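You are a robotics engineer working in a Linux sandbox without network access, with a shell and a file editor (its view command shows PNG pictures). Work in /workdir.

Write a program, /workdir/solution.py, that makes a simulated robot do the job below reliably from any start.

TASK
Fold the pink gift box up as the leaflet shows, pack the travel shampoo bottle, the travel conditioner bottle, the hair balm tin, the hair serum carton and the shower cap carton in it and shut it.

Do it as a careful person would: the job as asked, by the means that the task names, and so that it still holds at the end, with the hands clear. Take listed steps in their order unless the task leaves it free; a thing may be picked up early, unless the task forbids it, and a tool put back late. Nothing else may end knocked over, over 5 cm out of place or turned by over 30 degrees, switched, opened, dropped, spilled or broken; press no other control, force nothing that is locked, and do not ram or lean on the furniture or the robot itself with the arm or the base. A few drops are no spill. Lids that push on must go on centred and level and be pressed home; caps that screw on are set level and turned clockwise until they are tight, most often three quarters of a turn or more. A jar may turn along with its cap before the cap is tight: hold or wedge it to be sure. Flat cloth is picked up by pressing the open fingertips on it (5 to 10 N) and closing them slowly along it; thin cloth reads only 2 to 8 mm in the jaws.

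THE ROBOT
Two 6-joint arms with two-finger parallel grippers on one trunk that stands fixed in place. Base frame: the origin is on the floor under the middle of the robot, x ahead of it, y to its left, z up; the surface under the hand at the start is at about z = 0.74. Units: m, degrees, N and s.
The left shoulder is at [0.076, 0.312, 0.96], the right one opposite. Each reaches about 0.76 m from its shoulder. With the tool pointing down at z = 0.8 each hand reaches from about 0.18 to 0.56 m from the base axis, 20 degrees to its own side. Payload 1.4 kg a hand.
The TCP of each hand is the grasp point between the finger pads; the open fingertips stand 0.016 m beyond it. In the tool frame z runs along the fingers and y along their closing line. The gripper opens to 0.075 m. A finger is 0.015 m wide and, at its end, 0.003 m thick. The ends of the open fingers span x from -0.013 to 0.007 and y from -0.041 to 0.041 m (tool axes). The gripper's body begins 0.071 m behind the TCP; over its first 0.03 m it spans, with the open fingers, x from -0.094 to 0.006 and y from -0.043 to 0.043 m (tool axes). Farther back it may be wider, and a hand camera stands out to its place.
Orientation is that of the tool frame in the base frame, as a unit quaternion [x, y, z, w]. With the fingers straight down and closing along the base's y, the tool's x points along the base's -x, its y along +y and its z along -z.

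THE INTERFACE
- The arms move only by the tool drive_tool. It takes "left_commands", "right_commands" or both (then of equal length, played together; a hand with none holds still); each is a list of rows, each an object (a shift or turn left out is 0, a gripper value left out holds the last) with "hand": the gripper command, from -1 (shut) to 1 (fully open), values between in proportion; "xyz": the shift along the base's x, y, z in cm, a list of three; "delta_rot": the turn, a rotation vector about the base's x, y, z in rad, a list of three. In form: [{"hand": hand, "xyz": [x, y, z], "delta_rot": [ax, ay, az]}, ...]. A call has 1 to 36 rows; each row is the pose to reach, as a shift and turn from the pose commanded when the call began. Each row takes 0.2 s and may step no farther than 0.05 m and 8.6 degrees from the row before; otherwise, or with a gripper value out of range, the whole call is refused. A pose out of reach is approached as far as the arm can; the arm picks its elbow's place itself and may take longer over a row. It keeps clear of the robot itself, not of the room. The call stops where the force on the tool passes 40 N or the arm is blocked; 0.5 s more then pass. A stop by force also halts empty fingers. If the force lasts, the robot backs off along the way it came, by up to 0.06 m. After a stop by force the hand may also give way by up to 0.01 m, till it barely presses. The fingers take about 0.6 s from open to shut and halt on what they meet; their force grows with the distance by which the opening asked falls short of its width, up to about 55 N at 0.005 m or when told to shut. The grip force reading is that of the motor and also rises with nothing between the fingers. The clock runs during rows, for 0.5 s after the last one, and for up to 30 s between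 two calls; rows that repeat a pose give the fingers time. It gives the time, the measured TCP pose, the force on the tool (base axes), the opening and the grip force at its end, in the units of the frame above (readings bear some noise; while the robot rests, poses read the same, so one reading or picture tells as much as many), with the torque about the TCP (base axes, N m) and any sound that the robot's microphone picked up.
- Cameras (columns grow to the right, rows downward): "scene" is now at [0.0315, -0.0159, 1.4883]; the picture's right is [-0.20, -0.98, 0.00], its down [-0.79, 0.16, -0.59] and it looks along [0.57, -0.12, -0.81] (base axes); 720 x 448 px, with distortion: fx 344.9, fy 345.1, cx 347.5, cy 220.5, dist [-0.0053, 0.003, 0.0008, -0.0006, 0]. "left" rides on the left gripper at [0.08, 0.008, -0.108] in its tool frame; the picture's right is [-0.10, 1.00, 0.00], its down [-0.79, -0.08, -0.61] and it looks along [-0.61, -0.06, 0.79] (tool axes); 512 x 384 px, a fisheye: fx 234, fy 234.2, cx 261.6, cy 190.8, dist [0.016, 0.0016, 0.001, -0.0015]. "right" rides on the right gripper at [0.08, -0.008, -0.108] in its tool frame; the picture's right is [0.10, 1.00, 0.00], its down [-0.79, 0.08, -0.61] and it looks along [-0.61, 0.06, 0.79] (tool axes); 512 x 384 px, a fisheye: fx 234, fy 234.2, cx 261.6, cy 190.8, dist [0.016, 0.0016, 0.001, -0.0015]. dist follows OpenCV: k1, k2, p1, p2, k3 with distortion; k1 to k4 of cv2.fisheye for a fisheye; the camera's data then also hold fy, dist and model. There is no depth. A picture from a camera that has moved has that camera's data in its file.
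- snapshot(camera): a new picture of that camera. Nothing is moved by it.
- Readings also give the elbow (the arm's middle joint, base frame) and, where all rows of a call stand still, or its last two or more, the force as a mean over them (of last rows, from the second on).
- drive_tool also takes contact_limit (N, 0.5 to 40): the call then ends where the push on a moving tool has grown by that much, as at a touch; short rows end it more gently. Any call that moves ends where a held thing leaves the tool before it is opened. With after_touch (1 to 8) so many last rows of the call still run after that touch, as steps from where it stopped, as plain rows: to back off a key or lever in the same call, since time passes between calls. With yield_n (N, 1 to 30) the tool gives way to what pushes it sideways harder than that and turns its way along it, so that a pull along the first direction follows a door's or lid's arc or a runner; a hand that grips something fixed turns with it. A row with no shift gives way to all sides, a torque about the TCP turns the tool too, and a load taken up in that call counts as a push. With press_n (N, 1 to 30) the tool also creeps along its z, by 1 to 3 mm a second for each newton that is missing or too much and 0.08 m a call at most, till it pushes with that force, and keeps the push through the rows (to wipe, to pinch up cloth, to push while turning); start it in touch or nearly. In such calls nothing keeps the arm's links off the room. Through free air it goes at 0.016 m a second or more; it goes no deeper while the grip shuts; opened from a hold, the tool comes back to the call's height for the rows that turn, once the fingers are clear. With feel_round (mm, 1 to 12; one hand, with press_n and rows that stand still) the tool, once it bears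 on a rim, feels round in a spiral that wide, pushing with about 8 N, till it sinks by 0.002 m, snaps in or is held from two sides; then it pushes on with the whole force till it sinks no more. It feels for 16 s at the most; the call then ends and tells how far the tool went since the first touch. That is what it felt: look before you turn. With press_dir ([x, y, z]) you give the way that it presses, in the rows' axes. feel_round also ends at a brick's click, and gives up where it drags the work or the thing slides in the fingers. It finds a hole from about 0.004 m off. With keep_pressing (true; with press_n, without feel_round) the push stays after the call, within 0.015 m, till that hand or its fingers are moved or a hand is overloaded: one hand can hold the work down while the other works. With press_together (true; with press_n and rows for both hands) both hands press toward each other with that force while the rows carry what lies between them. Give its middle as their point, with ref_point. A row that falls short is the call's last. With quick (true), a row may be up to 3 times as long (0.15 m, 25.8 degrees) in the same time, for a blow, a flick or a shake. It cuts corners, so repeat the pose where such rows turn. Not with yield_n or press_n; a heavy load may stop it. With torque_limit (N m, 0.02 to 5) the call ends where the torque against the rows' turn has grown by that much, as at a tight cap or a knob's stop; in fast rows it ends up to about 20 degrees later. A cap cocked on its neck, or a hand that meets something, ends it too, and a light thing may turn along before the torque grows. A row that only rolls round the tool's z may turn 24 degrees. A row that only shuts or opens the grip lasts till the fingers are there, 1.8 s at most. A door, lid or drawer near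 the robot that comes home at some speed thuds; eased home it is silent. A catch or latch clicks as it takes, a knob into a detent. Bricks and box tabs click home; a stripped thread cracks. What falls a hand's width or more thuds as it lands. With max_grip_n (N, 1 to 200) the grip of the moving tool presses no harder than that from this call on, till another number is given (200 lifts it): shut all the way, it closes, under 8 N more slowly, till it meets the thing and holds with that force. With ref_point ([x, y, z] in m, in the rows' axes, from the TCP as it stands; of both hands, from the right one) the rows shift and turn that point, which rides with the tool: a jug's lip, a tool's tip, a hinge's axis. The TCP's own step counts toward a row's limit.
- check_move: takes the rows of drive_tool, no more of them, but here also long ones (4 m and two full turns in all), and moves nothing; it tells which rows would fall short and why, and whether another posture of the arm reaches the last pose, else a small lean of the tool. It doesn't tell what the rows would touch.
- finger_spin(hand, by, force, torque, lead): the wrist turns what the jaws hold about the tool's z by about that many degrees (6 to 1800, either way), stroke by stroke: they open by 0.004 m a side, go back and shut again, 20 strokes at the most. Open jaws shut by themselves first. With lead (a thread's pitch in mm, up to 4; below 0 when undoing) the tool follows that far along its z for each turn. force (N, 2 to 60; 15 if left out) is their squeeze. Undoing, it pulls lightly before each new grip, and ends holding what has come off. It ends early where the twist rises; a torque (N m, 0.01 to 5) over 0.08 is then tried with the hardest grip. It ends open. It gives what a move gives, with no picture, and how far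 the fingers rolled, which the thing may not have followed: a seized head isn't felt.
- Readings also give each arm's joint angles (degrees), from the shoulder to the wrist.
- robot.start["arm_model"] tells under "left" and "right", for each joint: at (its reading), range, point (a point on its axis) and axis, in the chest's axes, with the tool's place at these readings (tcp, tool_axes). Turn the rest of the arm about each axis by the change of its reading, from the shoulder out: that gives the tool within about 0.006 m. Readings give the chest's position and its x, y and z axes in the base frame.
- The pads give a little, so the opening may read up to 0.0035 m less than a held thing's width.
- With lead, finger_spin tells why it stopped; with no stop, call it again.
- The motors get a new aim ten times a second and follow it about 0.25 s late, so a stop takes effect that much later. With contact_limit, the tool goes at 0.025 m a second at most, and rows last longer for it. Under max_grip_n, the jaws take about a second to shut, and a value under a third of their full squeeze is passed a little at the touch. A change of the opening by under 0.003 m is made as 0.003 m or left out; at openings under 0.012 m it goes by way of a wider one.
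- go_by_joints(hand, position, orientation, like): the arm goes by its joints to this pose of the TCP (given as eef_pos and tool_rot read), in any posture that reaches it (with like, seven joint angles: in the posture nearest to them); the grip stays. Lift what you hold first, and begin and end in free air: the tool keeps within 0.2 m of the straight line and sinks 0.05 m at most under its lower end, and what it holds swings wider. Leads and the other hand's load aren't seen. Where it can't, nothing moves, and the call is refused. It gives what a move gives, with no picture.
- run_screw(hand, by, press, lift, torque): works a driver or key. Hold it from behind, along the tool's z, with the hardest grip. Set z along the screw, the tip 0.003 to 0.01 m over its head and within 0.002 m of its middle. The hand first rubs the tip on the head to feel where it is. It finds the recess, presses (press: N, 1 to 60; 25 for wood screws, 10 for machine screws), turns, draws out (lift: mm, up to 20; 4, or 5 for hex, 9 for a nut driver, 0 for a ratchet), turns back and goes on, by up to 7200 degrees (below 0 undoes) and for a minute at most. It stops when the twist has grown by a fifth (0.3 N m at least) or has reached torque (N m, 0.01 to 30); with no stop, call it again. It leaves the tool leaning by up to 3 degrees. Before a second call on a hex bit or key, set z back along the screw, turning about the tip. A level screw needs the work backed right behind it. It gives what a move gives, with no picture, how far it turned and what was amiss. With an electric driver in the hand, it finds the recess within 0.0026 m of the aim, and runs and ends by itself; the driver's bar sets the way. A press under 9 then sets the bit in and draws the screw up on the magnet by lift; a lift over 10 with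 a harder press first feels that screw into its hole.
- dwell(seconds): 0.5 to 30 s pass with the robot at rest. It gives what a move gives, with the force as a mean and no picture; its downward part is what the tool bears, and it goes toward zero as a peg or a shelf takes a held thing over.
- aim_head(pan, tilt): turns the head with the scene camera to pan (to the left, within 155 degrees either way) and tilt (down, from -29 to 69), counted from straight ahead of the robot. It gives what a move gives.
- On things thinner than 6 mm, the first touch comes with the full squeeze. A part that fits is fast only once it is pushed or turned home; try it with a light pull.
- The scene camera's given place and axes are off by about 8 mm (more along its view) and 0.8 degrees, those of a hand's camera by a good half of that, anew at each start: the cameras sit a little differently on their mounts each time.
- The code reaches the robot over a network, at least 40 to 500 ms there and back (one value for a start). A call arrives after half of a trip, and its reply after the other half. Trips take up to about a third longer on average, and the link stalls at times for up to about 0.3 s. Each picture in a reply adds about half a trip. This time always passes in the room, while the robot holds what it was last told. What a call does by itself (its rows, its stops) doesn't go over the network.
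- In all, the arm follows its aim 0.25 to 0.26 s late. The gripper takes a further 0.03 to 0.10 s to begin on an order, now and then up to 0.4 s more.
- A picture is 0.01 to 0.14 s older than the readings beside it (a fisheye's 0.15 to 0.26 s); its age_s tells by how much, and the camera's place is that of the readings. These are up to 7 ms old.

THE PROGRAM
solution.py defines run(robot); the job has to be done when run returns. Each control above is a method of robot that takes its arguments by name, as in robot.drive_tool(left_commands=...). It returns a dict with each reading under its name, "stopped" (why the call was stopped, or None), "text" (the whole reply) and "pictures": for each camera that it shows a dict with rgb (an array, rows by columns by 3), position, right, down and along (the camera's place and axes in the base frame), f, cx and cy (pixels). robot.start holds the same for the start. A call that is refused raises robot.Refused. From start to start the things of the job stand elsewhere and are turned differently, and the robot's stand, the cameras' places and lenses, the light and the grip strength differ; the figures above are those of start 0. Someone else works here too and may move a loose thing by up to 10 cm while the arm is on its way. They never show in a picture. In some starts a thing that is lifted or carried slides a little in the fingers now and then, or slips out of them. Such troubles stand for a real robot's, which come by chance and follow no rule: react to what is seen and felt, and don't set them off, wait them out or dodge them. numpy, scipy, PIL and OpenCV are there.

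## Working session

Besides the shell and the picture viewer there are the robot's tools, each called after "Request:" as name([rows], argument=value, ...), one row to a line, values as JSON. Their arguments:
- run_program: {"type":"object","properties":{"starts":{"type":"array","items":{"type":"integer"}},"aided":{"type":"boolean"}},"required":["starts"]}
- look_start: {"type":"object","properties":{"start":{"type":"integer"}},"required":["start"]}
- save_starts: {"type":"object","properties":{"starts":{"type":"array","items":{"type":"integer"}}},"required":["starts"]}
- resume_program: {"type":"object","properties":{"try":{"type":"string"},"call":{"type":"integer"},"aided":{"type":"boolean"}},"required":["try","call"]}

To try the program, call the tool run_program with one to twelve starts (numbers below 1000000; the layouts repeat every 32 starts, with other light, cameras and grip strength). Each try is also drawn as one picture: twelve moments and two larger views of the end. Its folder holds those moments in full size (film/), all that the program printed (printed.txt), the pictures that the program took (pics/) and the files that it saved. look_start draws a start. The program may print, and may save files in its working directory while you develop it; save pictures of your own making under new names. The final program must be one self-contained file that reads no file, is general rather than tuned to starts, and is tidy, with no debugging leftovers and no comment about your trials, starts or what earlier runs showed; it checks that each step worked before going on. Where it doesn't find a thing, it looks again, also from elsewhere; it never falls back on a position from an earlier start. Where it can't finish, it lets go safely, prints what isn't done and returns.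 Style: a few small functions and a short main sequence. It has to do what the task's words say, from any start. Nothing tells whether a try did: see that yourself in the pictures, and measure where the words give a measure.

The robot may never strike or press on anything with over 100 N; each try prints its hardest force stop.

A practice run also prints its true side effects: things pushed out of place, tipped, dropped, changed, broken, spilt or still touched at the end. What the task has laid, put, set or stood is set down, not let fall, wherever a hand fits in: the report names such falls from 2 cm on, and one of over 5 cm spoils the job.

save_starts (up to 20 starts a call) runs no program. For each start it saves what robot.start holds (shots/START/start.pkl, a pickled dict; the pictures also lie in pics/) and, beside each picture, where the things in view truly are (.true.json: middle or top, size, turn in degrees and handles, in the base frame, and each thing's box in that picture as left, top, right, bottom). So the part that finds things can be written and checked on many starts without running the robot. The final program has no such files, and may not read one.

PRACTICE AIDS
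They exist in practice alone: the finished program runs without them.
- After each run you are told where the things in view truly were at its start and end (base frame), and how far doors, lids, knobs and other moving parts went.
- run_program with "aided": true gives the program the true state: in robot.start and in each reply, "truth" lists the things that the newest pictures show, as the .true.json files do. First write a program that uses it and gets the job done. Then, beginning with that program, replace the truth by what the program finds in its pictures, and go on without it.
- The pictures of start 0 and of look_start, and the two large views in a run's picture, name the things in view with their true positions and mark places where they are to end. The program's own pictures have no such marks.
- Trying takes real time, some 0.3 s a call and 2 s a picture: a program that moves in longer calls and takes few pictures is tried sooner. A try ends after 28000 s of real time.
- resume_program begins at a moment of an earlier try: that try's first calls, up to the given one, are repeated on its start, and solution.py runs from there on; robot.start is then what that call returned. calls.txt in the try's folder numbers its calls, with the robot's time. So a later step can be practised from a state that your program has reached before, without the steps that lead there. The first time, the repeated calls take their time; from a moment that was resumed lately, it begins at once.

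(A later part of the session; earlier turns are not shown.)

Request:
run_program(starts=[60,64,75,76,81,87,88,92], aided=true)

```text
start 60: the program ran to its end; ended at 748 s after 410 calls; force stops 0; side effects: travel shampoo was dropped, not set down; travel shampoo bottle was let fall 5 cm into its place; picture: runs/085_start60/film.png
truly, at the start (base frame, m): pink gift box middle [0.5, -0.082, 0.741], turned 167.0 degrees; travel shampoo bottle middle [0.378, 0.189, 0.75], turned 159.0 degrees; pink gift box inside top [0.499, -0.084, 0.743], turned 167.0 degrees; travel conditioner bottle middle [0.666, 0.236, 0.75], turned -77.0 degrees; hair balm tin middle [0.547, 0.404, 0.75], turned -109.0 degrees; hair serum carton middle [0.517, 0.285, 0.75], turned -86.0 degrees; shower cap carton middle [0.4, 0.296, 0.749], turned 161.0 degrees; pink gift box right side middle [0.386, -0.057, 0.741], turned to 0.0 degrees (shut 90.0, open 0.0); pink gift box right back ear middle [0.362, -0.165, 0.741], turned to 0.0 degrees (shut 90.0, open 0.0); pink gift box right front ear middle [0.411, 0.053, 0.741], turned to -0.0 degrees (shut 90.0, open 0.0); pink gift box right lid wing middle [0.348, -0.275, 0.741], turned to 0.0 degrees (shut 90.0, open 0.0); pink gift box back wall middle [0.476, -0.191, 0.741], turned to -0.0 degrees (shut 90.0, open 0.0); pink gift box front wall middle [0.524, 0.026, 0.741], turned to -0.0 degrees (shut 90.0, open 0.0); pink gift box wall top middle [0.53, 0.053, 0.741], turned to -0.0 degrees (shut 90.0, open 0.0); pink gift box inner wall middle [0.536, 0.08, 0.741], turned to -0.0 degrees (shut 90.0, open 0.0); pink gift box lid middle [0.453, -0.295, 0.741], turned to 0.0 degrees (shut 90.0, open 0.0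)
truly, at the end (base frame, m): pink gift box middle [0.401, 0.003, 0.741], turned 176.0 degrees; pink gift box inside top [0.401, 0.002, 0.743], turned 176.0 degrees; travel conditioner bottle middle [0.428, -0.002, 0.753], turned -4.0 degrees; hair balm tin middle [0.348, -0.022, 0.753], turned -108.0 degrees; blue switch cap middle [0.42, -0.55, 0.747], turned -90.0 degrees; red switch cap middle [0.45, -0.485, 0.747], turned -90.0 degrees; hairdryer fan motor middle [0.525, -0.565, 0.772], turned -90.0 degrees; teal hairdryer housing middle [0.424, -0.711, 0.767], turned -86.0 degrees; copper heater coil middle [0.575, -0.485, 0.774], turned -90.0 degrees; white lint filter middle [0.625, -0.565, 0.751], turned -90.0 degrees
truly, parts that move: pink gift box right side turns from 90 (shut) to 0 (open) degrees: 0 at the start, -0.1 to 142.6 on the way, 89.6 at the end; pink gift box right back ear turns from 90 (shut) to 0 (open) degrees: 0 at the start, -17.7 to 165.1 on the way, 90 at the end; pink gift box right front ear turns from 90 (shut) to 0 (open) degrees: -0 at the start, -17.7 to 155.8 on the way, 89.6 at the end; pink gift box right lid wing turns from 90 (shut) to 0 (open) degrees: 0 at the start, 0 to 172 on the way, 98.8 at the end; pink gift box back wall turns from 90 (shut) to 0 (open) degrees: -0 at the start, -0.5 to 90.5 on the way, 88.1 at the end; pink gift box front wall turns from 90 (shut) to 0 (open) degrees: -0 at the start, -0.1 to 90.8 on the way, 89.5 at the end; pink gift box wall top turns from 90 (shut) to 0 (open) degrees: -0 at the start, -0 to 97 on the way, 80.5 at the end; pink gift box inner wall turns from 90 (shut) to 0 (open) degrees: -0 at the start, -0 to 109.7 on the way, 98.6 at the end

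start 64: the program ran to its end; ended at 1066 s after 455 calls; force stops 0; side effects: travel conditioner was dropped, not set down; travel conditioner bottle was let fall 5 cm into its place; picture: runs/085_start64/film.png
truly, at the start (base frame, m): pink gift box middle [0.461, -0.174, 0.741], turned 164.0 degrees; travel shampoo bottle middle [0.52, 0.21, 0.75], turned -56.0 degrees; pink gift box inside top [0.461, -0.176, 0.743], turned 164.0 degrees; travel conditioner bottle middle [0.324, 0.156, 0.75], turned 165.0 degrees; hair balm tin middle [0.475, 0.343, 0.75], turned 72.0 degrees; hair serum carton middle [0.641, 0.108, 0.75], turned 29.0 degrees; shower cap carton middle [0.51, 0.11, 0.749], turned -103.0 degrees; pink gift box right side middle [0.35, -0.141, 0.741], turned to 0.0 degrees (shut 90.0, open 0.0); pink gift box right front ear middle [0.381, -0.034, 0.741], turned to -0.0 degrees (shut 90.0, open 0.0); pink gift box right back ear middle [0.319, -0.248, 0.741], turned to 0.0 degrees (shut 90.0, open 0.0); pink gift box front wall middle [0.492, -0.067, 0.741], turned to -0.0 degrees (shut 90.0, open 0.0); pink gift box wall top middle [0.5, -0.04, 0.741], turned to -0.0 degrees (shut 90.0, open 0.0); pink gift box back wall middle [0.43, -0.281, 0.741], turned to -0.0 degrees (shut 90.0, open 0.0); pink gift box inner wall middle [0.508, -0.014, 0.741], turned to 0.0 degrees (shut 90.0, open 0.0); pink gift box right lid wing middle [0.298, -0.356, 0.741], turned to 0.0 degrees (shut 90.0, open 0.0); pink gift box left side middle [0.573, -0.207, 0.741], turned to 0.0 degrees (shut 90.0, open 0.0)
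truly, at the end (base frame, m): pink gift box middle [0.395, -0.001, 0.741], turned 176.0 degrees; travel shampoo bottle middle [0.432, 0.013, 0.77], turned -3.0 degrees; pink gift box inside top [0.395, -0.003, 0.743], turned 176.0 degrees; travel conditioner bottle middle [0.422, -0.011, 0.753], turned 175.0 degrees; hair balm tin middle [0.346, -0.029, 0.753], turned 72.0 degrees; hair serum carton middle [0.431, 0.043, 0.753], turned -2.0 degrees; shower cap carton middle [0.353, 0.043, 0.752], turned -3.0 degrees; pink gift box lid flap middle [0.376, -0.304, 0.78], turned to 65.6 degrees (shut 90.0, open 0.0); red switch cap middle [0.45, -0.585, 0.747], turned -90.0 degrees; blue switch cap middle [0.42, -0.65, 0.747], turned -90.0 degrees; pink gift box right lid wing middle [0.298, -0.213, 0.771], turned to 99.4 degrees (shut 90.0, open 0.0); pink gift box lid middle [0.381, -0.218, 0.752], turned to 3.8 degrees (shut 90.0, open 0.0); hairdryer fan motor middle [0.525, -0.665, 0.772], turned -90.0 degrees; copper heater coil middle [0.575, -0.585, 0.774], turned -90.0 degrees; pink gift box left lid wing middle [0.465, -0.224, 0.771], turned to 99.2 degrees (shut 90.0, open 0.0); teal hairdryer housing middle [0.424, -0.811, 0.767], turned -86.0 degrees
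truly, parts that move: pink gift box right side turns from 90 (shut) to 0 (open) degrees: 0 at the start, -0.1 to 142.4 on the way, 89.7 at the end; pink gift box right front ear turns from 90 (shut) to 0 (open) degrees: -0 at the start, -13.1 to 156 on the way, 89.6 at the end; pink gift box right back ear turns from 90 (shut) to 0 (open) degrees: 0 at the start, -13.3 to 169 on the way, 93.4 at the end; pink gift box front wall turns from 90 (shut) to 0 (open) degrees: -0 at the start, -0 to 90.7 on the way, 89.5 at the end; pink gift box wall top turns from 90 (shut) to 0 (open) degrees: -0 at the start, -0.2 to 97.5 on the way, 80.2 at the end; pink gift box back wall turns from 90 (shut) to 0 (open) degrees: -0 at the start, -0.1 to 90.6 on the way, 2.3 at the end; pink gift box inner wall turns from 90 (shut) to 0 (open) degrees: 0 at the start, 0 to 109.5 on the way, 98.8 at the end; pink gift box right lid wing turns from 90 (shut) to 0 (open) degrees: 0 at the start, 0 to 172 on the way, 99.4 at the end
Stopped: five tries to pack the items failed. Not done: pack the items, shut the lid

start 75: the program ran to its end; ended at 938 s after 476 calls; force stops 0; side effects: hair balm tin was let fall 5 cm into its place; picture: runs/085_start75/film.png
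truly, at the start (base frame, m): pink gift box middle [0.382, -0.1, 0.741], turned 149.0 degrees; travel shampoo bottle middle [0.544, 0.126, 0.75], turned 162.0 degrees; pink gift box inside top [0.381, -0.101, 0.743], turned 149.0 degrees; travel conditioner bottle middle [0.294, 0.149, 0.75], turned 92.0 degrees; hair balm tin middle [0.658, 0.285, 0.75], turned 15.0 degrees; hair serum carton middle [0.477, 0.277, 0.75], turned -10.0 degrees; shower cap carton middle [0.67, 0.173, 0.749], turned -123.0 degrees; pink gift box right side middle [0.282, -0.041, 0.741], turned to 0.0 degrees (shut 90.0, open 0.0); pink gift box right front ear middle [0.339, 0.056, 0.741], turned to -0.0 degrees (shut 90.0, open 0.0); pink gift box right back ear middle [0.226, -0.136, 0.741], turned to 0.0 degrees (shut 90.0, open 0.0); pink gift box front wall middle [0.439, -0.004, 0.741], turned to -0.0 degrees (shut 90.0, open 0.0); pink gift box back wall middle [0.325, -0.196, 0.741], turned to -0.0 degrees (shut 90.0, open 0.0); pink gift box wall top middle [0.453, 0.02, 0.741], turned to -0.0 degrees (shut 90.0, open 0.0); pink gift box inner wall middle [0.467, 0.044, 0.741], turned to 0.0 degrees (shut 90.0, open 0.0); pink gift box right lid wing middle [0.179, -0.236, 0.741], turned to 0.0 degrees (shut 90.0, open 0.0); pink gift box left side middle [0.482, -0.159, 0.741], turned to 0.0 degrees (shut 90.0, open 0.0)
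truly, at the end (base frame, m): pink gift box middle [0.403, 0.002, 0.741], turned 176.0 degrees; pink gift box inside top [0.403, 0.001, 0.743], turned 176.0 degrees; hair serum carton middle [0.438, 0.044, 0.753], turned -2.0 degrees; shower cap carton middle [0.359, 0.044, 0.752], turned -177.0 degrees; blue switch cap middle [0.42, -0.6, 0.747], turned -90.0 degrees; red switch cap middle [0.45, -0.535, 0.747], turned -90.0 degrees; hairdryer fan motor middle [0.525, -0.615, 0.772], turned -90.0 degrees; copper heater coil middle [0.575, -0.535, 0.774], turned -90.0 degrees; teal hairdryer housing middle [0.424, -0.761, 0.767], turned -86.0 degrees; white lint filter middle [0.625, -0.615, 0.751], turned -90.0 degrees
truly, parts that move: pink gift box right side turns from 90 (shut) to 0 (open) degrees: 0 at the start, -0.1 to 142.9 on the way, 89.6 at the end; pink gift box right front ear turns from 90 (shut) to 0 (open) degrees: -0 at the start, -18.4 to 155.6 on the way, 89.6 at the end; pink gift box right back ear turns from 90 (shut) to 0 (open) degrees: 0 at the start, -18.4 to 169.3 on the way, 89.8 at the end; pink gift box front wall turns from 90 (shut) to 0 (open) degrees: -0 at the start, -0.1 to 90.7 on the way, 89.5 at the end; pink gift box back wall turns from 90 (shut) to 0 (open) degrees: -0 at the start, -0.3 to 90.5 on the way, 88.1 at the end; pink gift box wall top turns from 90 (shut) to 0 (open) degrees: -0 at the start, -0 to 97.2 on the way, 80.3 at the end; pink gift box inner wall turns from 90 (shut) to 0 (open) degrees: 0 at the start, 0 to 108.9 on the way, 98.7 at the end; pink gift box right lid wing turns from 90 (shut) to 0 (open) degrees: 0 at the start, 0 to 172 on the way, 98.8 at the end

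start 76: the program ran to its end; ended at 977 s after 450 calls; force stops 0; side effects: none; picture: runs/085_start76/film.png
truly, at the start (base frame, m): pink gift box middle [0.487, -0.28, 0.741], turned -177.0 degrees; travel shampoo bottle middle [0.405, -0.04, 0.75], turned -32.0 degrees; pink gift box inside top [0.487, -0.281, 0.743], turned -177.0 degrees; travel conditioner bottle middle [0.386, 0.117, 0.75], turned -26.0 degrees; hair balm tin middle [0.481, 0.189, 0.75], turned 82.0 degrees; hair serum carton middle [0.669, -0.019, 0.75], turned 142.0 degrees; shower cap carton middle [0.508, 0.02, 0.749], turned 129.0 degrees; pink gift box right front ear middle [0.364, -0.174, 0.741], turned to -0.0 degrees (shut 90.0, open 0.0); pink gift box right side middle [0.371, -0.287, 0.741], turned to 0.0 degrees (shut 90.0, open 0.0); pink gift box inner wall middle [0.477, -0.113, 0.741], turned to -0.0 degrees (shut 90.0, open 0.0); pink gift box wall top middle [0.479, -0.141, 0.741], turned to -0.0 degrees (shut 90.0, open 0.0); pink gift box front wall middle [0.48, -0.169, 0.741], turned to -0.0 degrees (shut 90.0, open 0.0); pink gift box right back ear middle [0.378, -0.397, 0.741], turned to 0.0 degrees (shut 90.0, open 0.0); pink gift box left front ear middle [0.596, -0.16, 0.741], turned to -0.0 degrees (shut 90.0, open 0.0)
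truly, at the end (base frame, m): pink gift box middle [0.401, -0.009, 0.741], turned 175.0 degrees; travel shampoo bottle middle [0.417, -0.064, 0.762], turned -4.0 degrees; pink gift box inside top [0.401, -0.01, 0.743], turned 175.0 degrees; travel conditioner bottle middle [0.43, -0.015, 0.753], turned -6.0 degrees; hair balm tin middle [0.353, -0.035, 0.753], turned 82.0 degrees; hair serum carton middle [0.434, 0.033, 0.753], turned 176.0 degrees; shower cap carton middle [0.361, 0.038, 0.752], turned 176.0 degrees; red switch cap middle [0.45, -0.685, 0.747], turned -90.0 degrees; blue switch cap middle [0.42, -0.75, 0.747], turned -90.0 degrees; copper heater coil middle [0.575, -0.685, 0.774], turned -90.0 degrees; hairdryer fan motor middle [0.525, -0.765, 0.772], turned -90.0 degrees
truly, parts that move: pink gift box right front ear turns from 90 (shut) to 0 (open) degrees: -0 at the start, -19 to 157.1 on the way, 89.6 at the end; pink gift box right side turns from 90 (shut) to 0 (open) degrees: 0 at the start, -0.1 to 143.1 on the way, 89.7 at the end; pink gift box inner wall turns from 90 (shut) to 0 (open) degrees: -0 at the start, -0 to 110.1 on the way, 99 at the end; pink gift box wall top turns from 90 (shut) to 0 (open) degrees: -0 at the start, -0.1 to 97.9 on the way, 80 at the end; pink gift box front wall turns from 90 (shut) to 0 (open) degrees: -0 at the start, -0 to 90.8 on the way, 89.5 at the end; pink gift box right back ear turns from 90 (shut) to 0 (open) degrees: 0 at the start, -19 to 169.9 on the way, 89.5 at the end; pink gift box left front ear turns from 90 (shut) to 0 (open) degrees: -0 at the start, -15.6 to 152.2 on the way, 89.6 at the end; pink gift box right lid wing turns from 90 (shut) to 0 (open) degrees: 0 at the start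, -0.1 to 172 on the way, 99.8 at the end

start 81: the program ran to its end; ended at 1356 s after 652 calls; force stops 0; side effects: none; picture: runs/085_start81/film.png
truly, at the start (base frame, m): pink gift box middle [0.484, -0.224, 0.741], turned 172.0 degrees; travel shampoo bottle middle [0.48, 0.018, 0.75], turned -31.0 degrees; pink gift box inside top [0.484, -0.225, 0.743], turned 172.0 degrees; travel conditioner bottle middle [0.528, 0.264, 0.75], turned -114.0 degrees; hair balm tin middle [0.515, 0.145, 0.75], turned 138.0 degrees; hair serum carton middle [0.632, 0.093, 0.75], turned 8.0 degrees; shower cap carton middle [0.257, 0.07, 0.749], turned -82.0 degrees; pink gift box right front ear middle [0.384, -0.097, 0.741], turned to -0.0 degrees (shut 90.0, open 0.0); pink gift box right side middle [0.369, -0.208, 0.741], turned to 0.0 degrees (shut 90.0, open 0.0); pink gift box front wall middle [0.499, -0.113, 0.741], turned to -0.0 degrees (shut 90.0, open 0.0); pink gift box wall top middle [0.503, -0.086, 0.741], turned to -0.0 degrees (shut 90.0, open 0.0); pink gift box inner wall middle [0.506, -0.059, 0.741], turned to 0.0 degrees (shut 90.0, open 0.0); pink gift box right back ear middle [0.354, -0.318, 0.741], turned to 0.0 degrees (shut 90.0, open 0.0); pink gift box back wall middle [0.469, -0.334, 0.741], turned to -0.0 degrees (shut 90.0, open 0.0); pink gift box left front ear middle [0.614, -0.128, 0.741], turned to -0.0 degrees (shut 90.0, open 0.0); pink gift box left side middle [0.599, -0.239, 0.741], turned to 0.0 degrees (shut 90.0, open 0.0)
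truly, at the end (base frame, m): pink gift box middle [0.577, 0.061, 0.741], turned 105.0 degrees; travel shampoo bottle middle [0.458, -0.028, 0.753], turned 6.0 degrees; pink gift box inside top [0.575, 0.06, 0.743], turned 105.0 degrees; travel conditioner bottle middle [0.528, 0.264, 0.75], turned -114.0 degrees; hair balm tin middle [0.527, 0.114, 0.753], turned 68.0 degrees; hair serum carton middle [0.43, 0.25, 0.75], turned -87.0 degrees; shower cap carton middle [0.387, 0.15, 0.749], turned 13.0 degrees; red switch cap middle [0.45, -0.635, 0.747], turned -90.0 degrees; blue switch cap middle [0.42, -0.7, 0.747], turned -90.0 degrees; copper heater coil middle [0.575, -0.635, 0.774], turned -90.0 degrees; hairdryer fan motor middle [0.525, -0.715, 0.772], turned -90.0 degrees
truly, parts that move: pink gift box right front ear turns from 90 (shut) to 0 (open) degrees: -0 at the start, -18.4 to 157.2 on the way, 89.6 at the end; pink gift box right side turns from 90 (shut) to 0 (open) degrees: 0 at the start, -0.1 to 142.9 on the way, 90 at the end; pink gift box front wall turns from 90 (shut) to 0 (open) degrees: -0 at the start, -0 to 90.7 on the way, 89.5 at the end; pink gift box wall top turns from 90 (shut) to 0 (open) degrees: -0 at the start, -0.2 to 97.3 on the way, 81.5 at the end; pink gift box inner wall turns from 90 (shut) to 0 (open) degrees: 0 at the start, 0 to 108.8 on the way, 97.6 at the end; pink gift box right back ear turns from 90 (shut) to 0 (open) degrees: 0 at the start, -18.4 to 167 on the way, 92.2 at the end; pink gift box back wall turns from 90 (shut) to 0 (open) degrees: -0 at the start, -2 to 90.5 on the way, -0 at the end; pink gift box left front ear turns from 90 (shut) to 0 (open) degrees: -0 at the start, -12.9 to 151.3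 on the way, 89.6 at the end
Stopped: the shower cap carton could not be picked up. Not done: pack the items, shut the lid

start 87: the program ran to its end; ended at 1066 s after 516 calls; force stops 1, the hardest at 40 N; side effects: none; picture: runs/085_start87/film.png
truly, at the start (base frame, m): pink gift box middle [0.457, -0.138, 0.741], turned 163.0 degrees; travel shampoo bottle middle [0.448, 0.113, 0.75], turned -1.0 degrees; pink gift box inside top [0.457, -0.14, 0.743], turned 163.0 degrees; travel conditioner bottle middle [0.486, 0.423, 0.75], turned 103.0 degrees; hair balm tin middle [0.35, 0.113, 0.75], turned -131.0 degrees; hair serum carton middle [0.381, 0.292, 0.75], turned -22.0 degrees; shower cap carton middle [0.632, 0.263, 0.749], turned 89.0 degrees; pink gift box right side middle [0.346, -0.103, 0.741], turned to 0.0 degrees (shut 90.0, open 0.0); pink gift box right front ear middle [0.38, 0.004, 0.741], turned to -0.0 degrees (shut 90.0, open 0.0); pink gift box right back ear middle [0.313, -0.209, 0.741], turned to 0.0 degrees (shut 90.0, open 0.0); pink gift box front wall middle [0.49, -0.032, 0.741], turned to -0.0 degrees (shut 90.0, open 0.0); pink gift box wall top middle [0.499, -0.005, 0.741], turned to -0.0 degrees (shut 90.0, open 0.0); pink gift box inner wall middle [0.507, 0.021, 0.741], turned to -0.0 degrees (shut 90.0, open 0.0); pink gift box back wall middle [0.424, -0.244, 0.741], turned to -0.0 degrees (shut 90.0, open 0.0); pink gift box right lid wing middle [0.29, -0.317, 0.741], turned to 0.0 degrees (shut 90.0, open 0.0); pink gift box left side middle [0.568, -0.173, 0.741], turned to 0.0 degrees (shut 90.0, open 0.0)
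truly, at the end (base frame, m): pink gift box middle [0.4, 0.003, 0.741], turned 175.0 degrees; travel shampoo bottle middle [0.424, -0.054, 0.753], turned -5.0 degrees; pink gift box inside top [0.4, 0.001, 0.743], turned 175.0 degrees; travel conditioner bottle middle [0.431, -0.006, 0.761], turned -5.0 degrees; hair balm tin middle [0.348, -0.023, 0.753], turned -66.0 degrees; hair serum carton middle [0.438, 0.043, 0.753], turned -5.0 degrees; shower cap carton middle [0.362, 0.048, 0.752], turned -3.0 degrees; blue switch cap middle [0.42, -0.6, 0.747], turned -90.0 degrees; red switch cap middle [0.45, -0.535, 0.747], turned -90.0 degrees; hairdryer fan motor middle [0.525, -0.615, 0.772], turned -90.0 degrees; copper heater coil middle [0.575, -0.535, 0.774], turned -90.0 degrees; teal hairdryer housing middle [0.424, -0.761, 0.767], turned -86.0 degrees; white lint filter middle [0.625, -0.615, 0.751], turned -90.0 degrees
truly, parts that move: pink gift box right side turns from 90 (shut) to 0 (open) degrees: 0 at the start, -0.1 to 143 on the way, 89.6 at the end; pink gift box right front ear turns from 90 (shut) to 0 (open) degrees: -0 at the start, -18.7 to 156.7 on the way, 89.6 at the end; pink gift box right back ear turns from 90 (shut) to 0 (open) degrees: 0 at the start, -18.7 to 167.1 on the way, 89.4 at the end; pink gift box front wall turns from 90 (shut) to 0 (open) degrees: -0 at the start, -0.1 to 90.7 on the way, 89.4 at the end; pink gift box wall top turns from 90 (shut) to 0 (open) degrees: -0 at the start, -0 to 97.2 on the way, 85.5 at the end; pink gift box inner wall turns from 90 (shut) to 0 (open) degrees: -0 at the start, -0 to 104.6 on the way, 93.6 at the end; pink gift box back wall turns from 90 (shut) to 0 (open) degrees: -0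 at the start, -0.1 to 90.6 on the way, 87.8 at the end; pink gift box right lid wing turns from 90 (shut) to 0 (open) degrees: 0 at the start, -0.4 to 172 on the way, 99.4 at the end

start 88: the program ran to its end; ended at 848 s after 443 calls; force stops 0; side effects: travel conditioner was dropped, not set down; travel conditioner bottle was let fall 6 cm into its place; hair balm tin was let fall 5 cm into its place; picture: runs/085_start88/film.png
truly, at the start (base frame, m): pink gift box middle [0.488, -0.088, 0.741], turned -168.0 degrees; travel shampoo bottle middle [0.397, 0.324, 0.75], turned -12.0 degrees; pink gift box inside top [0.488, -0.09, 0.743], turned -168.0 degrees; travel conditioner bottle middle [0.551, 0.221, 0.75], turned -33.0 degrees; hair balm tin middle [0.424, 0.224, 0.75], turned -152.0 degrees; hair serum carton middle [0.307, 0.155, 0.75], turned 105.0 degrees; shower cap carton middle [0.506, 0.389, 0.749], turned -101.0 degrees; pink gift box right front ear middle [0.35, -0.003, 0.741], turned to -0.0 degrees (shut 90.0, open 0.0); pink gift box right side middle [0.375, -0.113, 0.741], turned to 0.0 degrees (shut 90.0, open 0.0); pink gift box front wall middle [0.464, 0.021, 0.741], turned to -0.0 degrees (shut 90.0, open 0.0); pink gift box wall top middle [0.458, 0.048, 0.741], turned to -0.0 degrees (shut 90.0, open 0.0); pink gift box inner wall middle [0.452, 0.075, 0.741], turned to -0.0 degrees (shut 90.0, open 0.0); pink gift box right back ear middle [0.399, -0.221, 0.741], turned to 0.0 degrees (shut 90.0, open 0.0); pink gift box back wall middle [0.512, -0.197, 0.741], turned to -0.0 degrees (shut 90.0, open 0.0); pink gift box left front ear middle [0.577, 0.047, 0.741], turned to -0.0 degrees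 (shut 90.0, open 0.0); pink gift box left side middle [0.601, -0.063, 0.741], turned to 0.0 degrees (shut 90.0, open 0.0)
truly, at the end (base frame, m): pink gift box middle [0.402, -0.007, 0.741], turned 176.0 degrees; travel shampoo bottle middle [0.428, -0.061, 0.753], turned -4.0 degrees; pink gift box inside top [0.402, -0.009, 0.743], turned 176.0 degrees; travel conditioner bottle middle [0.432, -0.013, 0.753], turned -3.0 degrees; hair balm tin middle [0.351, -0.037, 0.753], turned -153.0 degrees; hair serum carton middle [0.437, 0.034, 0.753], turned 177.0 degrees; shower cap carton middle [0.359, 0.036, 0.752], turned 175.0 degrees; blue switch cap middle [0.42, -0.6, 0.747], turned -90.0 degrees; red switch cap middle [0.45, -0.535, 0.747], turned -90.0 degrees; hairdryer fan motor middle [0.525, -0.615, 0.772], turned -90.0 degrees; copper heater coil middle [0.575, -0.535, 0.774], turned -90.0 degrees; teal hairdryer housing middle [0.424, -0.761, 0.767], turned -86.0 degrees; white lint filter middle [0.625, -0.615, 0.751], turned -90.0 degrees
truly, parts that move: pink gift box right front ear turns from 90 (shut) to 0 (open) degrees: -0 at the start, -17.1 to 156.3 on the way, 89.6 at the end; pink gift box right side turns from 90 (shut) to 0 (open) degrees: 0 at the start, -0.1 to 142.4 on the way, 89.8 at the end; pink gift box front wall turns from 90 (shut) to 0 (open) degrees: -0 at the start, -0.1 to 90.9 on the way, 89.5 at the end; pink gift box wall top turns from 90 (shut) to 0 (open) degrees: -0 at the start, -0 to 97.5 on the way, 79.3 at the end; pink gift box inner wall turns from 90 (shut) to 0 (open) degrees: -0 at the start, -0 to 109.4 on the way, 99.8 at the end; pink gift box right back ear turns from 90 (shut) to 0 (open) degrees: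 0 at the start, -17.1 to 167.9 on the way, 90.1 at the end; pink gift box back wall turns from 90 (shut) to 0 (open) degrees: -0 at the start, -0.3 to 90.5 on the way, 88.2 at the end; pink gift box left front ear turns from 90 (shut) to 0 (open) degrees: -0 at the start, -1.2 to 150.5 on the way, 89.6 at the end

start 92: the program ran to its end; ended at 786 s after 440 calls; force stops 1, the hardest at 40 N; side effects: travel shampoo was dropped, not set down; travel conditioner was dropped, not set down; travel shampoo bottle was let fall 6 cm into its place; travel conditioner bottle was let fall 5 cm into its place; picture: runs/085_start92/film.png
truly, at the start (base frame, m): pink gift box middle [0.5, -0.082, 0.741], turned 167.0 degrees; travel shampoo bottle middle [0.378, 0.189, 0.75], turned 159.0 degrees; pink gift box inside top [0.499, -0.084, 0.743], turned 167.0 degrees; travel conditioner bottle middle [0.666, 0.236, 0.75], turned -77.0 degrees; hair balm tin middle [0.547, 0.404, 0.75], turned -109.0 degrees; hair serum carton middle [0.517, 0.285, 0.75], turned -86.0 degrees; shower cap carton middle [0.4, 0.296, 0.749], turned 161.0 degrees; pink gift box right side middle [0.386, -0.057, 0.741], turned to 0.0 degrees (shut 90.0, open 0.0); pink gift box right front ear middle [0.411, 0.053, 0.741], turned to -0.0 degrees (shut 90.0, open 0.0); pink gift box right back ear middle [0.362, -0.165, 0.741], turned to 0.0 degrees (shut 90.0, open 0.0); pink gift box front wall middle [0.524, 0.026, 0.741], turned to -0.0 degrees (shut 90.0, open 0.0); pink gift box wall top middle [0.53, 0.053, 0.741], turned to -0.0 degrees (shut 90.0, open 0.0); pink gift box back wall middle [0.476, -0.191, 0.741], turned to -0.0 degrees (shut 90.0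, open 0.0); pink gift box right lid wing middle [0.348, -0.275, 0.741], turned to 0.0 degrees (shut 90.0, open 0.0); pink gift box inner wall middle [0.536, 0.08, 0.741], turned to -0.0 degrees (shut 90.0, open 0.0); pink gift box lid middle [0.453, -0.295, 0.741], turned to 0.0 degrees (shut 90.0, open 0.0)
truly, at the end (base frame, m): pink gift box middle [0.4, 0.001, 0.741], turned 174.0 degrees; travel shampoo bottle middle [0.422, -0.05, 0.753], turned 174.0 degrees; pink gift box inside top [0.4, 0.0, 0.743], turned 174.0 degrees; travel conditioner bottle middle [0.429, -0.003, 0.761], turned -5.0 degrees; hair balm tin middle [0.348, -0.024, 0.753], turned -102.0 degrees; hair serum carton middle [0.437, 0.042, 0.753], turned -6.0 degrees; shower cap carton middle [0.361, 0.045, 0.752], turned 174.0 degrees; blue switch cap middle [0.42, -0.55, 0.747], turned -90.0 degrees; red switch cap middle [0.45, -0.485, 0.747], turned -90.0 degrees; hairdryer fan motor middle [0.525, -0.565, 0.772], turned -90.0 degrees; teal hairdryer housing middle [0.424, -0.711, 0.767], turned -86.0 degrees; copper heater coil middle [0.575, -0.485, 0.774], turned -90.0 degrees; white lint filter middle [0.625, -0.565, 0.751], turned -90.0 degrees
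truly, parts that move: pink gift box right side turns from 90 (shut) to 0 (open) degrees: 0 at the start, -0.2 to 141.6 on the way, 89.5 at the end; pink gift box right front ear turns from 90 (shut) to 0 (open) degrees: -0 at the start, -11.4 to 153.8 on the way, 89.6 at the end; pink gift box right back ear turns from 90 (shut) to 0 (open) degrees: 0 at the start, -11.7 to 166 on the way, 89.5 at the end; pink gift box front wall turns from 90 (shut) to 0 (open) degrees: -0 at the start, -0.1 to 90.7 on the way, 89.5 at the end; pink gift box wall top turns from 90 (shut) to 0 (open) degrees: -0 at the start, -0 to 97.2 on the way, 80.1 at the end; pink gift box back wall turns from 90 (shut) to 0 (open) degrees: -0 at the start, -0.1 to 90.5 on the way, 88.4 at the end; pink gift box right lid wing turns from 90 (shut) to 0 (open) degrees: 0 at the start, 0 to 172 on the way, 98.9 at the end; pink gift box inner wall turns from 90 (shut) to 0 (open) degrees: -0 at the start, -0 to 108.6 on the way, 99 at the end
```

```bash
cd /workdir
python3 tmp/dr.py 085 | cut -c1-200
```

```text
085_start60 . g50 
   DROP white [378 14 3 -109 0]. g50 pp. g36 
   DROP purple [425 -45 3 175 0]. g36 pp. g0. g41 pp. g25 pp. S. S. g36 pp T T
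   end {'purple': '429 -56 3 178 0', 'orange': '428 -2 3 -4 0', 'white': '348 -22 3 -108 0', 'green': '441 39 3 -3 0', 'blue': '362 45 2 175 0'}
085_start64 . g50 pp. g35 
   DROP orange [414 2 3 173 0]. g35 pp. g40 pp. g25 pp. g35 
   DROP purple [440 17 37 -18 17]... g0 F F F F F
   end {'purple': '432 13 20 -3 34', 'orange': '422 -11 3 175 0', 'white': '346 -29 3 72 0', 'green': '431 43 3 -2 0', 'blue': '353 43 2 -3 0'}
085_start75 . g35 
   DROP orange [386 33 11 171 90].. g20 pp. g35 pp. g25 pp. S. S.. g50 
   DROP white [336 -41 3 -82 180]. g49 pppppp. g20 pp.. S. S. S.. g41 pp T T
   end {'purple': '429 -55 3 178 0', 'orange': '413 7 13 -178 52', 'white': '352 -27 3 -82 180', 'green': '438 44 3 -2 0', 'blue': '359 43 2 -177 0'}
085_start76 . g50 
   DROP white [381 13 3 82 0]. g50 pp. g35 pp. g41 pp. g35 
   DROP purple [414 -44 23 -19 0]. g36 pppp. g37 pp. S.. g25 pp T T
   end {'purple': '417 -64 12 -4 14', 'orange': '430 -15 3 -6 0', 'white': '353 -35 3 82 0', 'green': '434 33 3 176 0', 'blue': '361 38 2 176 0'}
085_start81 . g50 pp. g36 pp. g0. g41 
   DROP blue [389 104 11 -1 90]. g27. g27. g27. g27. g38 pppppppppppppp. S. S. S. S. S. S. S. S. S. S. S. S. S. S. S.. S.. S. S. S. S. S. S. S. S. S. S. S. S. S. S. S F
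   end {'purple': '458 -29 4 6 1', 'orange': '528 264 0 -114 0', 'white': '526 114 3 68 0', 'green': '430 250 0 -87 0', 'blue': '387 150 -1 13 0'}
085_start87 . g50 pp. g25 
   DROP green [432 111 0 0 180]. g36 pp... g25 pp. g36 
   DROP orange [438 -20 11 0 90].. g20 pp. S. S.. g41 pp...... g20 pp.......... g20 pp.. g20 pp F T T
   end {'purple': '424 -54 3 -5 0', 'orange': '431 -6 11 -5 90', 'white': '348 -23 3 -66 0', 'green': '438 43 3 -5 180', 'blue': '362 48 2 -3 0'}
085_start88 . g50 
   DROP white [350 -41 3 -153 0]. g50 pp. g25 pp. g35 pp. g41 pp. g0. g35 
   DROP orange [432 -17 3 -4 0]. g36 pp T T
   end {'purple': '428 -62 3 -4 0', 'orange': '432 -15 3 -3 0', 'white': '351 -39 3 -152 0', 'green': '436 32 3 177 0', 'blue': '359 35 2 175 0'}
085_start92 . g50. g50. g50 pp. g36 
   DROP purple [423 -29 3 163 0]. g36 pp. g40 pp. g25 pp. S. S.. g36 
   DROP orange [431 -22 11 -6 90]. g20 pppppppppppppp T T
   end {'purple': '422 -50 3 174 0', 'orange': '430 -3 11 -5 90', 'white': '348 -24 3 -102 0', 'green': '437 42 3 -6 0', 'blue': '361 44 2 174 0'}
```

```bash
cd /workdir
./mk -f && cp solution.py old/final_086.py && python3 tmp/lint.py; diff old/final_081.py solution.py; wc -l solution.py; grep -n -i "open(\|pickle\|truth\|DROP\|log(" solution.py | grep -v "np.log"
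```

```text
long raise_side 38
unused def run
unused def __init__
unused def __init__
unused def __init__
1764 lines
251a252
>         self.kind['white'] |= picture['rgb'].min(2) > 249
935c936,938
<     """Take an item, once two looks agree on its pose, and lift it. Gives the tool's lean, or None without the item."""
---
>     """Take an item, once two looks agree on its pose, and lift it. Gives the tool's lean, or None without the item.
> 
>     Where the hand's camera keeps missing an item that the scene camera shows, the scene camera's look has to do."""
940c943
<     for _ in range(15):
---
>     for look in range(15):
945c948,949
<         last, pose = pose, find_items(rig.view('left'), pose[:2], .14).get(name)
---
>         otherwise = pose if look == 0 and rig.handled[name] > 3 else None
>         last, pose = pose, find_items(rig.view('left'), pose[:2], .14).get(name, otherwise)
1011c1015
<     """Whether an item is at its place, where the lid's wings and flap pass it, or inside and past setting right."""
---
>     """Whether an item was set down at its place, clear of the lid's wings and flap, or is in and past setting right."""
1013c1017,1026
<     return np.all(off[:2] < (.0075, .01)) or (is_inside(rig, pose) and rig.handled[name] > 4)
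---
>     return (name in rig.packed and all(off[:2] < (.0075, .01))) or (is_inside(rig, pose) and rig.handled[name] > 4)
> 
> 
> def next_to_pack(rig, found, names):
>     """First what lies fallen or askew in the box; then the tin, which is hard to see on others; then the nearest."""
>     def rank(name):
>         far = distance(found[name])
>         return not is_inside(rig, found[name]), not (ITEMS[name].colour == 'white' and far < .55), far
> 
>     return min(names, key=rank)
1017c1030
<     """Put the items at their places in the open box: first any that lie askew in it, then the nearest."""
---
>     """Set the items down at their places in the open box."""
1025c1038
<         name = min(loose, key=lambda name: distance(found[name]) - is_inside(rig, found[name]))
---
>         name = next_to_pack(rig, found, loose)
1763 solution.py
328:    """How far out from each pixel the signal drops between the two kinds of pixels; nan where it doesn't."""
331:    drop = -gaussian_filter1d(sample(signal, lines, 1), 3.5, 1, order=1)[:, 12:-12] * 4
332:    best = (drop * sample(inside, lines[:, :-24]) * sample(outside, lines[:, 24:])).argmax(1)
333:    around = np.take_along_axis(drop, np.clip(best[:, None] + (-1, 0, 1), 0, drop.shape[1] - 1), 1)
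```

Request:
run_program(starts=[94,95,96,97,98,99,100,101,102,103,104,105])

```text
start 94: the program ran to its end; ended at 879 s after 464 calls; force stops 0; side effects: none; picture: runs/086_start94/film.png
truly, at the start (base frame, m): pink gift box middle [0.509, -0.245, 0.741], turned 167.0 degrees; travel shampoo bottle middle [0.486, 0.077, 0.75], turned -23.0 degrees; pink gift box inside top [0.508, -0.246, 0.743], turned 167.0 degrees; travel conditioner bottle middle [0.436, 0.183, 0.75], turned 180.0 degrees; hair balm tin middle [0.398, -0.007, 0.75], turned -110.0 degrees; hair serum carton middle [0.699, 0.097, 0.75], turned -103.0 degrees; shower cap carton middle [0.615, 0.07, 0.749], turned 36.0 degrees; pink gift box right side middle [0.396, -0.218, 0.741], turned to 0.0 degrees (shut 90.0, open 0.0); pink gift box right front ear middle [0.421, -0.109, 0.741], turned to -0.0 degrees (shut 90.0, open 0.0); pink gift box right back ear middle [0.371, -0.326, 0.741], turned to 0.0 degrees (shut 90.0, open 0.0); pink gift box front wall middle [0.534, -0.136, 0.741], turned to -0.0 degrees (shut 90.0, open 0.0); pink gift box wall top middle [0.54, -0.109, 0.741], turned to -0.0 degrees (shut 90.0, open 0.0); pink gift box back wall middle [0.484, -0.353, 0.741], turned to -0.0 degrees (shut 90.0, open 0.0); pink gift box inner wall middle [0.547, -0.083, 0.741], turned to -0.0 degrees (shut 90.0, open 0.0); pink gift box right lid wing middle [0.356, -0.435, 0.741], turned to 0.0 degrees (shut 90.0, open 0.0); pink gift box left side middle [0.622, -0.271, 0.741], turned to 0.0 degrees (shut 90.0, open 0.0)
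truly, at the end (base frame, m): pink gift box middle [0.399, -0.003, 0.741], turned 174.0 degrees; travel shampoo bottle middle [0.424, -0.058, 0.753], turned -5.0 degrees; pink gift box inside top [0.398, -0.005, 0.743], turned 174.0 degrees; travel conditioner bottle middle [0.429, -0.009, 0.753], turned 175.0 degrees; hair serum carton middle [0.437, 0.037, 0.753], turned -5.0 degrees; red switch cap middle [0.45, -0.685, 0.747], turned -90.0 degrees; blue switch cap middle [0.42, -0.75, 0.747], turned -90.0 degrees; copper heater coil middle [0.575, -0.685, 0.774], turned -90.0 degrees; hairdryer fan motor middle [0.525, -0.765, 0.772], turned -90.0 degrees
truly, parts that move: pink gift box right side turns from 90 (shut) to 0 (open) degrees: 0 at the start, -0.2 to 143.7 on the way, 90 at the end; pink gift box right front ear turns from 90 (shut) to 0 (open) degrees: -0 at the start, -20.5 to 156.7 on the way, 89.6 at the end; pink gift box right back ear turns from 90 (shut) to 0 (open) degrees: 0 at the start, -20.5 to 168.3 on the way, 89.5 at the end; pink gift box front wall turns from 90 (shut) to 0 (open) degrees: -0 at the start, -0.5 to 90.9 on the way, 89.5 at the end; pink gift box wall top turns from 90 (shut) to 0 (open) degrees: -0 at the start, -0 to 98.2 on the way, 79.9 at the end; pink gift box back wall turns from 90 (shut) to 0 (open) degrees: -0 at the start, -0.3 to 90.5 on the way, 88 at the end; pink gift box inner wall turns from 90 (shut) to 0 (open) degrees: -0 at the start, -0 to 108 on the way, 99.1 at the end; pink gift box right lid wing turns from 90 (shut) to 0 (open) degrees: 0 at the start, -0.3 to 172 on the way, 98.8 at the end

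start 95: the program ran to its end; ended at 1043 s after 457 calls; force stops 1, the hardest at 40 N; side effects: none; picture: runs/086_start95/film.png
truly, at the start (base frame, m): pink gift box middle [0.547, -0.227, 0.741], turned 164.0 degrees; travel shampoo bottle middle [0.465, 0.012, 0.75], turned 82.0 degrees; pink gift box inside top [0.547, -0.228, 0.743], turned 164.0 degrees; travel conditioner bottle middle [0.367, 0.033, 0.75], turned 42.0 degrees; hair balm tin middle [0.438, 0.159, 0.75], turned -141.0 degrees; hair serum carton middle [0.629, 0.002, 0.75], turned -70.0 degrees; shower cap carton middle [0.534, 0.229, 0.749], turned 139.0 degrees; pink gift box right side middle [0.436, -0.194, 0.741], turned to 0.0 degrees (shut 90.0, open 0.0); pink gift box right back ear middle [0.405, -0.3, 0.741], turned to 0.0 degrees (shut 90.0, open 0.0); pink gift box right front ear middle [0.467, -0.086, 0.741], turned to -0.0 degrees (shut 90.0, open 0.0); pink gift box back wall middle [0.516, -0.334, 0.741], turned to -0.0 degrees (shut 90.0, open 0.0); pink gift box front wall middle [0.578, -0.12, 0.741], turned to -0.0 degrees (shut 90.0, open 0.0); pink gift box right lid wing middle [0.383, -0.409, 0.741], turned to 0.0 degrees (shut 90.0, open 0.0); pink gift box wall top middle [0.586, -0.093, 0.741], turned to -0.0 degrees (shut 90.0, open 0.0); pink gift box inner wall middle [0.594, -0.067, 0.741], turned to -0.0 degrees (shut 90.0, open 0.0); pink gift box lid middle [0.486, -0.435, 0.741], turned to 0.0 degrees (shut 90.0, open 0.0)
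truly, at the end (base frame, m): pink gift box middle [0.386, 0.005, 0.741], turned 175.0 degrees; travel shampoo bottle middle [0.415, -0.049, 0.753], turned 176.0 degrees; pink gift box inside top [0.386, 0.004, 0.743], turned 175.0 degrees; travel conditioner bottle middle [0.416, 0.0, 0.753], turned -5.0 degrees; hair balm tin middle [0.336, -0.019, 0.753], turned -72.0 degrees; shower cap carton middle [0.343, 0.05, 0.752], turned 175.0 degrees; red switch cap middle [0.5, -0.635, 0.747], turned -90.0 degrees; blue switch cap middle [0.47, -0.7, 0.747], turned -90.0 degrees; hairdryer fan motor middle [0.575, -0.715, 0.772], turned -90.0 degrees; copper heater coil middle [0.625, -0.635, 0.774], turned -90.0 degrees
truly, parts that move: pink gift box right side turns from 90 (shut) to 0 (open) degrees: 0 at the start, -0.2 to 143.2 on the way, 89.5 at the end; pink gift box right back ear turns from 90 (shut) to 0 (open) degrees: 0 at the start, -14.9 to 163.6 on the way, 89.5 at the end; pink gift box right front ear turns from 90 (shut) to 0 (open) degrees: -0 at the start, -14.6 to 155.9 on the way, 89.6 at the end; pink gift box back wall turns from 90 (shut) to 0 (open) degrees: -0 at the start, -0.1 to 90.6 on the way, 88.7 at the end; pink gift box front wall turns from 90 (shut) to 0 (open) degrees: -0 at the start, -0.1 to 90.8 on the way, 89.5 at the end; pink gift box right lid wing turns from 90 (shut) to 0 (open) degrees: 0 at the start, 0 to 172 on the way, 100 at the end; pink gift box wall top turns from 90 (shut) to 0 (open) degrees: -0 at the start, -0 to 97.2 on the way, 80.1 at the end; pink gift box inner wall turns from 90 (shut) to 0 (open) degrees: -0 at the start, -0 to 111 on the way, 99 at the end

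start 96: the program ran to its end; ended at 831 s after 426 calls; force stops 0; side effects: none; picture: runs/086_start96/film.png
truly, at the start (base frame, m): pink gift box middle [0.461, -0.174, 0.741], turned 164.0 degrees; travel shampoo bottle middle [0.52, 0.21, 0.75], turned -56.0 degrees; pink gift box inside top [0.461, -0.176, 0.743], turned 164.0 degrees; travel conditioner bottle middle [0.324, 0.156, 0.75], turned 165.0 degrees; hair balm tin middle [0.475, 0.343, 0.75], turned 72.0 degrees; hair serum carton middle [0.641, 0.108, 0.75], turned 29.0 degrees; shower cap carton middle [0.51, 0.11, 0.749], turned -103.0 degrees; pink gift box right side middle [0.35, -0.141, 0.741], turned to 0.0 degrees (shut 90.0, open 0.0); pink gift box right front ear middle [0.381, -0.034, 0.741], turned to -0.0 degrees (shut 90.0, open 0.0); pink gift box right back ear middle [0.319, -0.248, 0.741], turned to 0.0 degrees (shut 90.0, open 0.0); pink gift box front wall middle [0.492, -0.067, 0.741], turned to -0.0 degrees (shut 90.0, open 0.0); pink gift box wall top middle [0.5, -0.04, 0.741], turned to -0.0 degrees (shut 90.0, open 0.0); pink gift box inner wall middle [0.508, -0.014, 0.741], turned to 0.0 degrees (shut 90.0, open 0.0); pink gift box back wall middle [0.43, -0.281, 0.741], turned to -0.0 degrees (shut 90.0, open 0.0); pink gift box right lid wing middle [0.298, -0.356, 0.741], turned to 0.0 degrees (shut 90.0, open 0.0); pink gift box left side middle [0.573, -0.207, 0.741], turned to 0.0 degrees (shut 90.0, open 0.0)
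truly, at the end (base frame, m): pink gift box middle [0.403, 0.0, 0.741], turned 176.0 degrees; travel shampoo bottle middle [0.424, -0.055, 0.753], turned -5.0 degrees; pink gift box inside top [0.403, -0.002, 0.743], turned 176.0 degrees; travel conditioner bottle middle [0.432, -0.006, 0.753], turned 175.0 degrees; hair balm tin middle [0.353, -0.029, 0.753], turned 70.0 degrees; red switch cap middle [0.45, -0.585, 0.747], turned -90.0 degrees; blue switch cap middle [0.42, -0.65, 0.747], turned -90.0 degrees; hairdryer fan motor middle [0.525, -0.665, 0.772], turned -90.0 degrees; copper heater coil middle [0.575, -0.585, 0.774], turned -90.0 degrees; teal hairdryer housing middle [0.424, -0.811, 0.767], turned -86.0 degrees
truly, parts that move: pink gift box right side turns from 90 (shut) to 0 (open) degrees: 0 at the start, -0.1 to 142.7 on the way, 89.5 at the end; pink gift box right front ear turns from 90 (shut) to 0 (open) degrees: -0 at the start, -13.7 to 155.7 on the way, 89.6 at the end; pink gift box right back ear turns from 90 (shut) to 0 (open) degrees: 0 at the start, -14 to 168.9 on the way, 89.6 at the end; pink gift box front wall turns from 90 (shut) to 0 (open) degrees: -0 at the start, -0.1 to 90.8 on the way, 89.5 at the end; pink gift box wall top turns from 90 (shut) to 0 (open) degrees: -0 at the start, -0.7 to 96.6 on the way, 80.6 at the end; pink gift box inner wall turns from 90 (shut) to 0 (open) degrees: 0 at the start, 0 to 108.7 on the way, 98.4 at the end; pink gift box back wall turns from 90 (shut) to 0 (open) degrees: -0 at the start, -0.2 to 90.5 on the way, 88.5 at the end; pink gift box right lid wing turns from 90 (shut) to 0 (open) degrees: 0 at the start, 0 to 172 on the way, 99 at the end

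start 97: the program ran to its end; ended at 988 s after 433 calls; force stops 0; side effects: none; picture: runs/086_start97/film.png
truly, at the start (base frame, m): pink gift box middle [0.458, -0.279, 0.741], turned 165.0 degrees; travel shampoo bottle middle [0.366, 0.044, 0.75], turned 57.0 degrees; pink gift box inside top [0.458, -0.281, 0.743], turned 165.0 degrees; travel conditioner bottle middle [0.658, 0.142, 0.75], turned 110.0 degrees; hair balm tin middle [0.549, 0.246, 0.75], turned -28.0 degrees; hair serum carton middle [0.619, -0.045, 0.75], turned 175.0 degrees; shower cap carton middle [0.524, 0.043, 0.749], turned 123.0 degrees; pink gift box right front ear middle [0.375, -0.141, 0.741], turned to -0.0 degrees (shut 90.0, open 0.0); pink gift box right side middle [0.346, -0.25, 0.741], turned to 0.0 degrees (shut 90.0, open 0.0); pink gift box front wall middle [0.487, -0.172, 0.741], turned to -0.0 degrees (shut 90.0, open 0.0); pink gift box wall top middle [0.494, -0.145, 0.741], turned to -0.0 degrees (shut 90.0, open 0.0); pink gift box inner wall middle [0.501, -0.118, 0.741], turned to -0.0 degrees (shut 90.0, open 0.0); pink gift box right back ear middle [0.318, -0.357, 0.741], turned to 0.0 degrees (shut 90.0, open 0.0); pink gift box back wall middle [0.43, -0.387, 0.741], turned to -0.0 degrees (shut 90.0, open 0.0); pink gift box left front ear middle [0.599, -0.2, 0.741], turned to -0.0 degrees (shut 90.0, open 0.0); pink gift box left side middle [0.571, -0.309, 0.741], turned to 0.0 degrees (shut 90.0, open 0.0)
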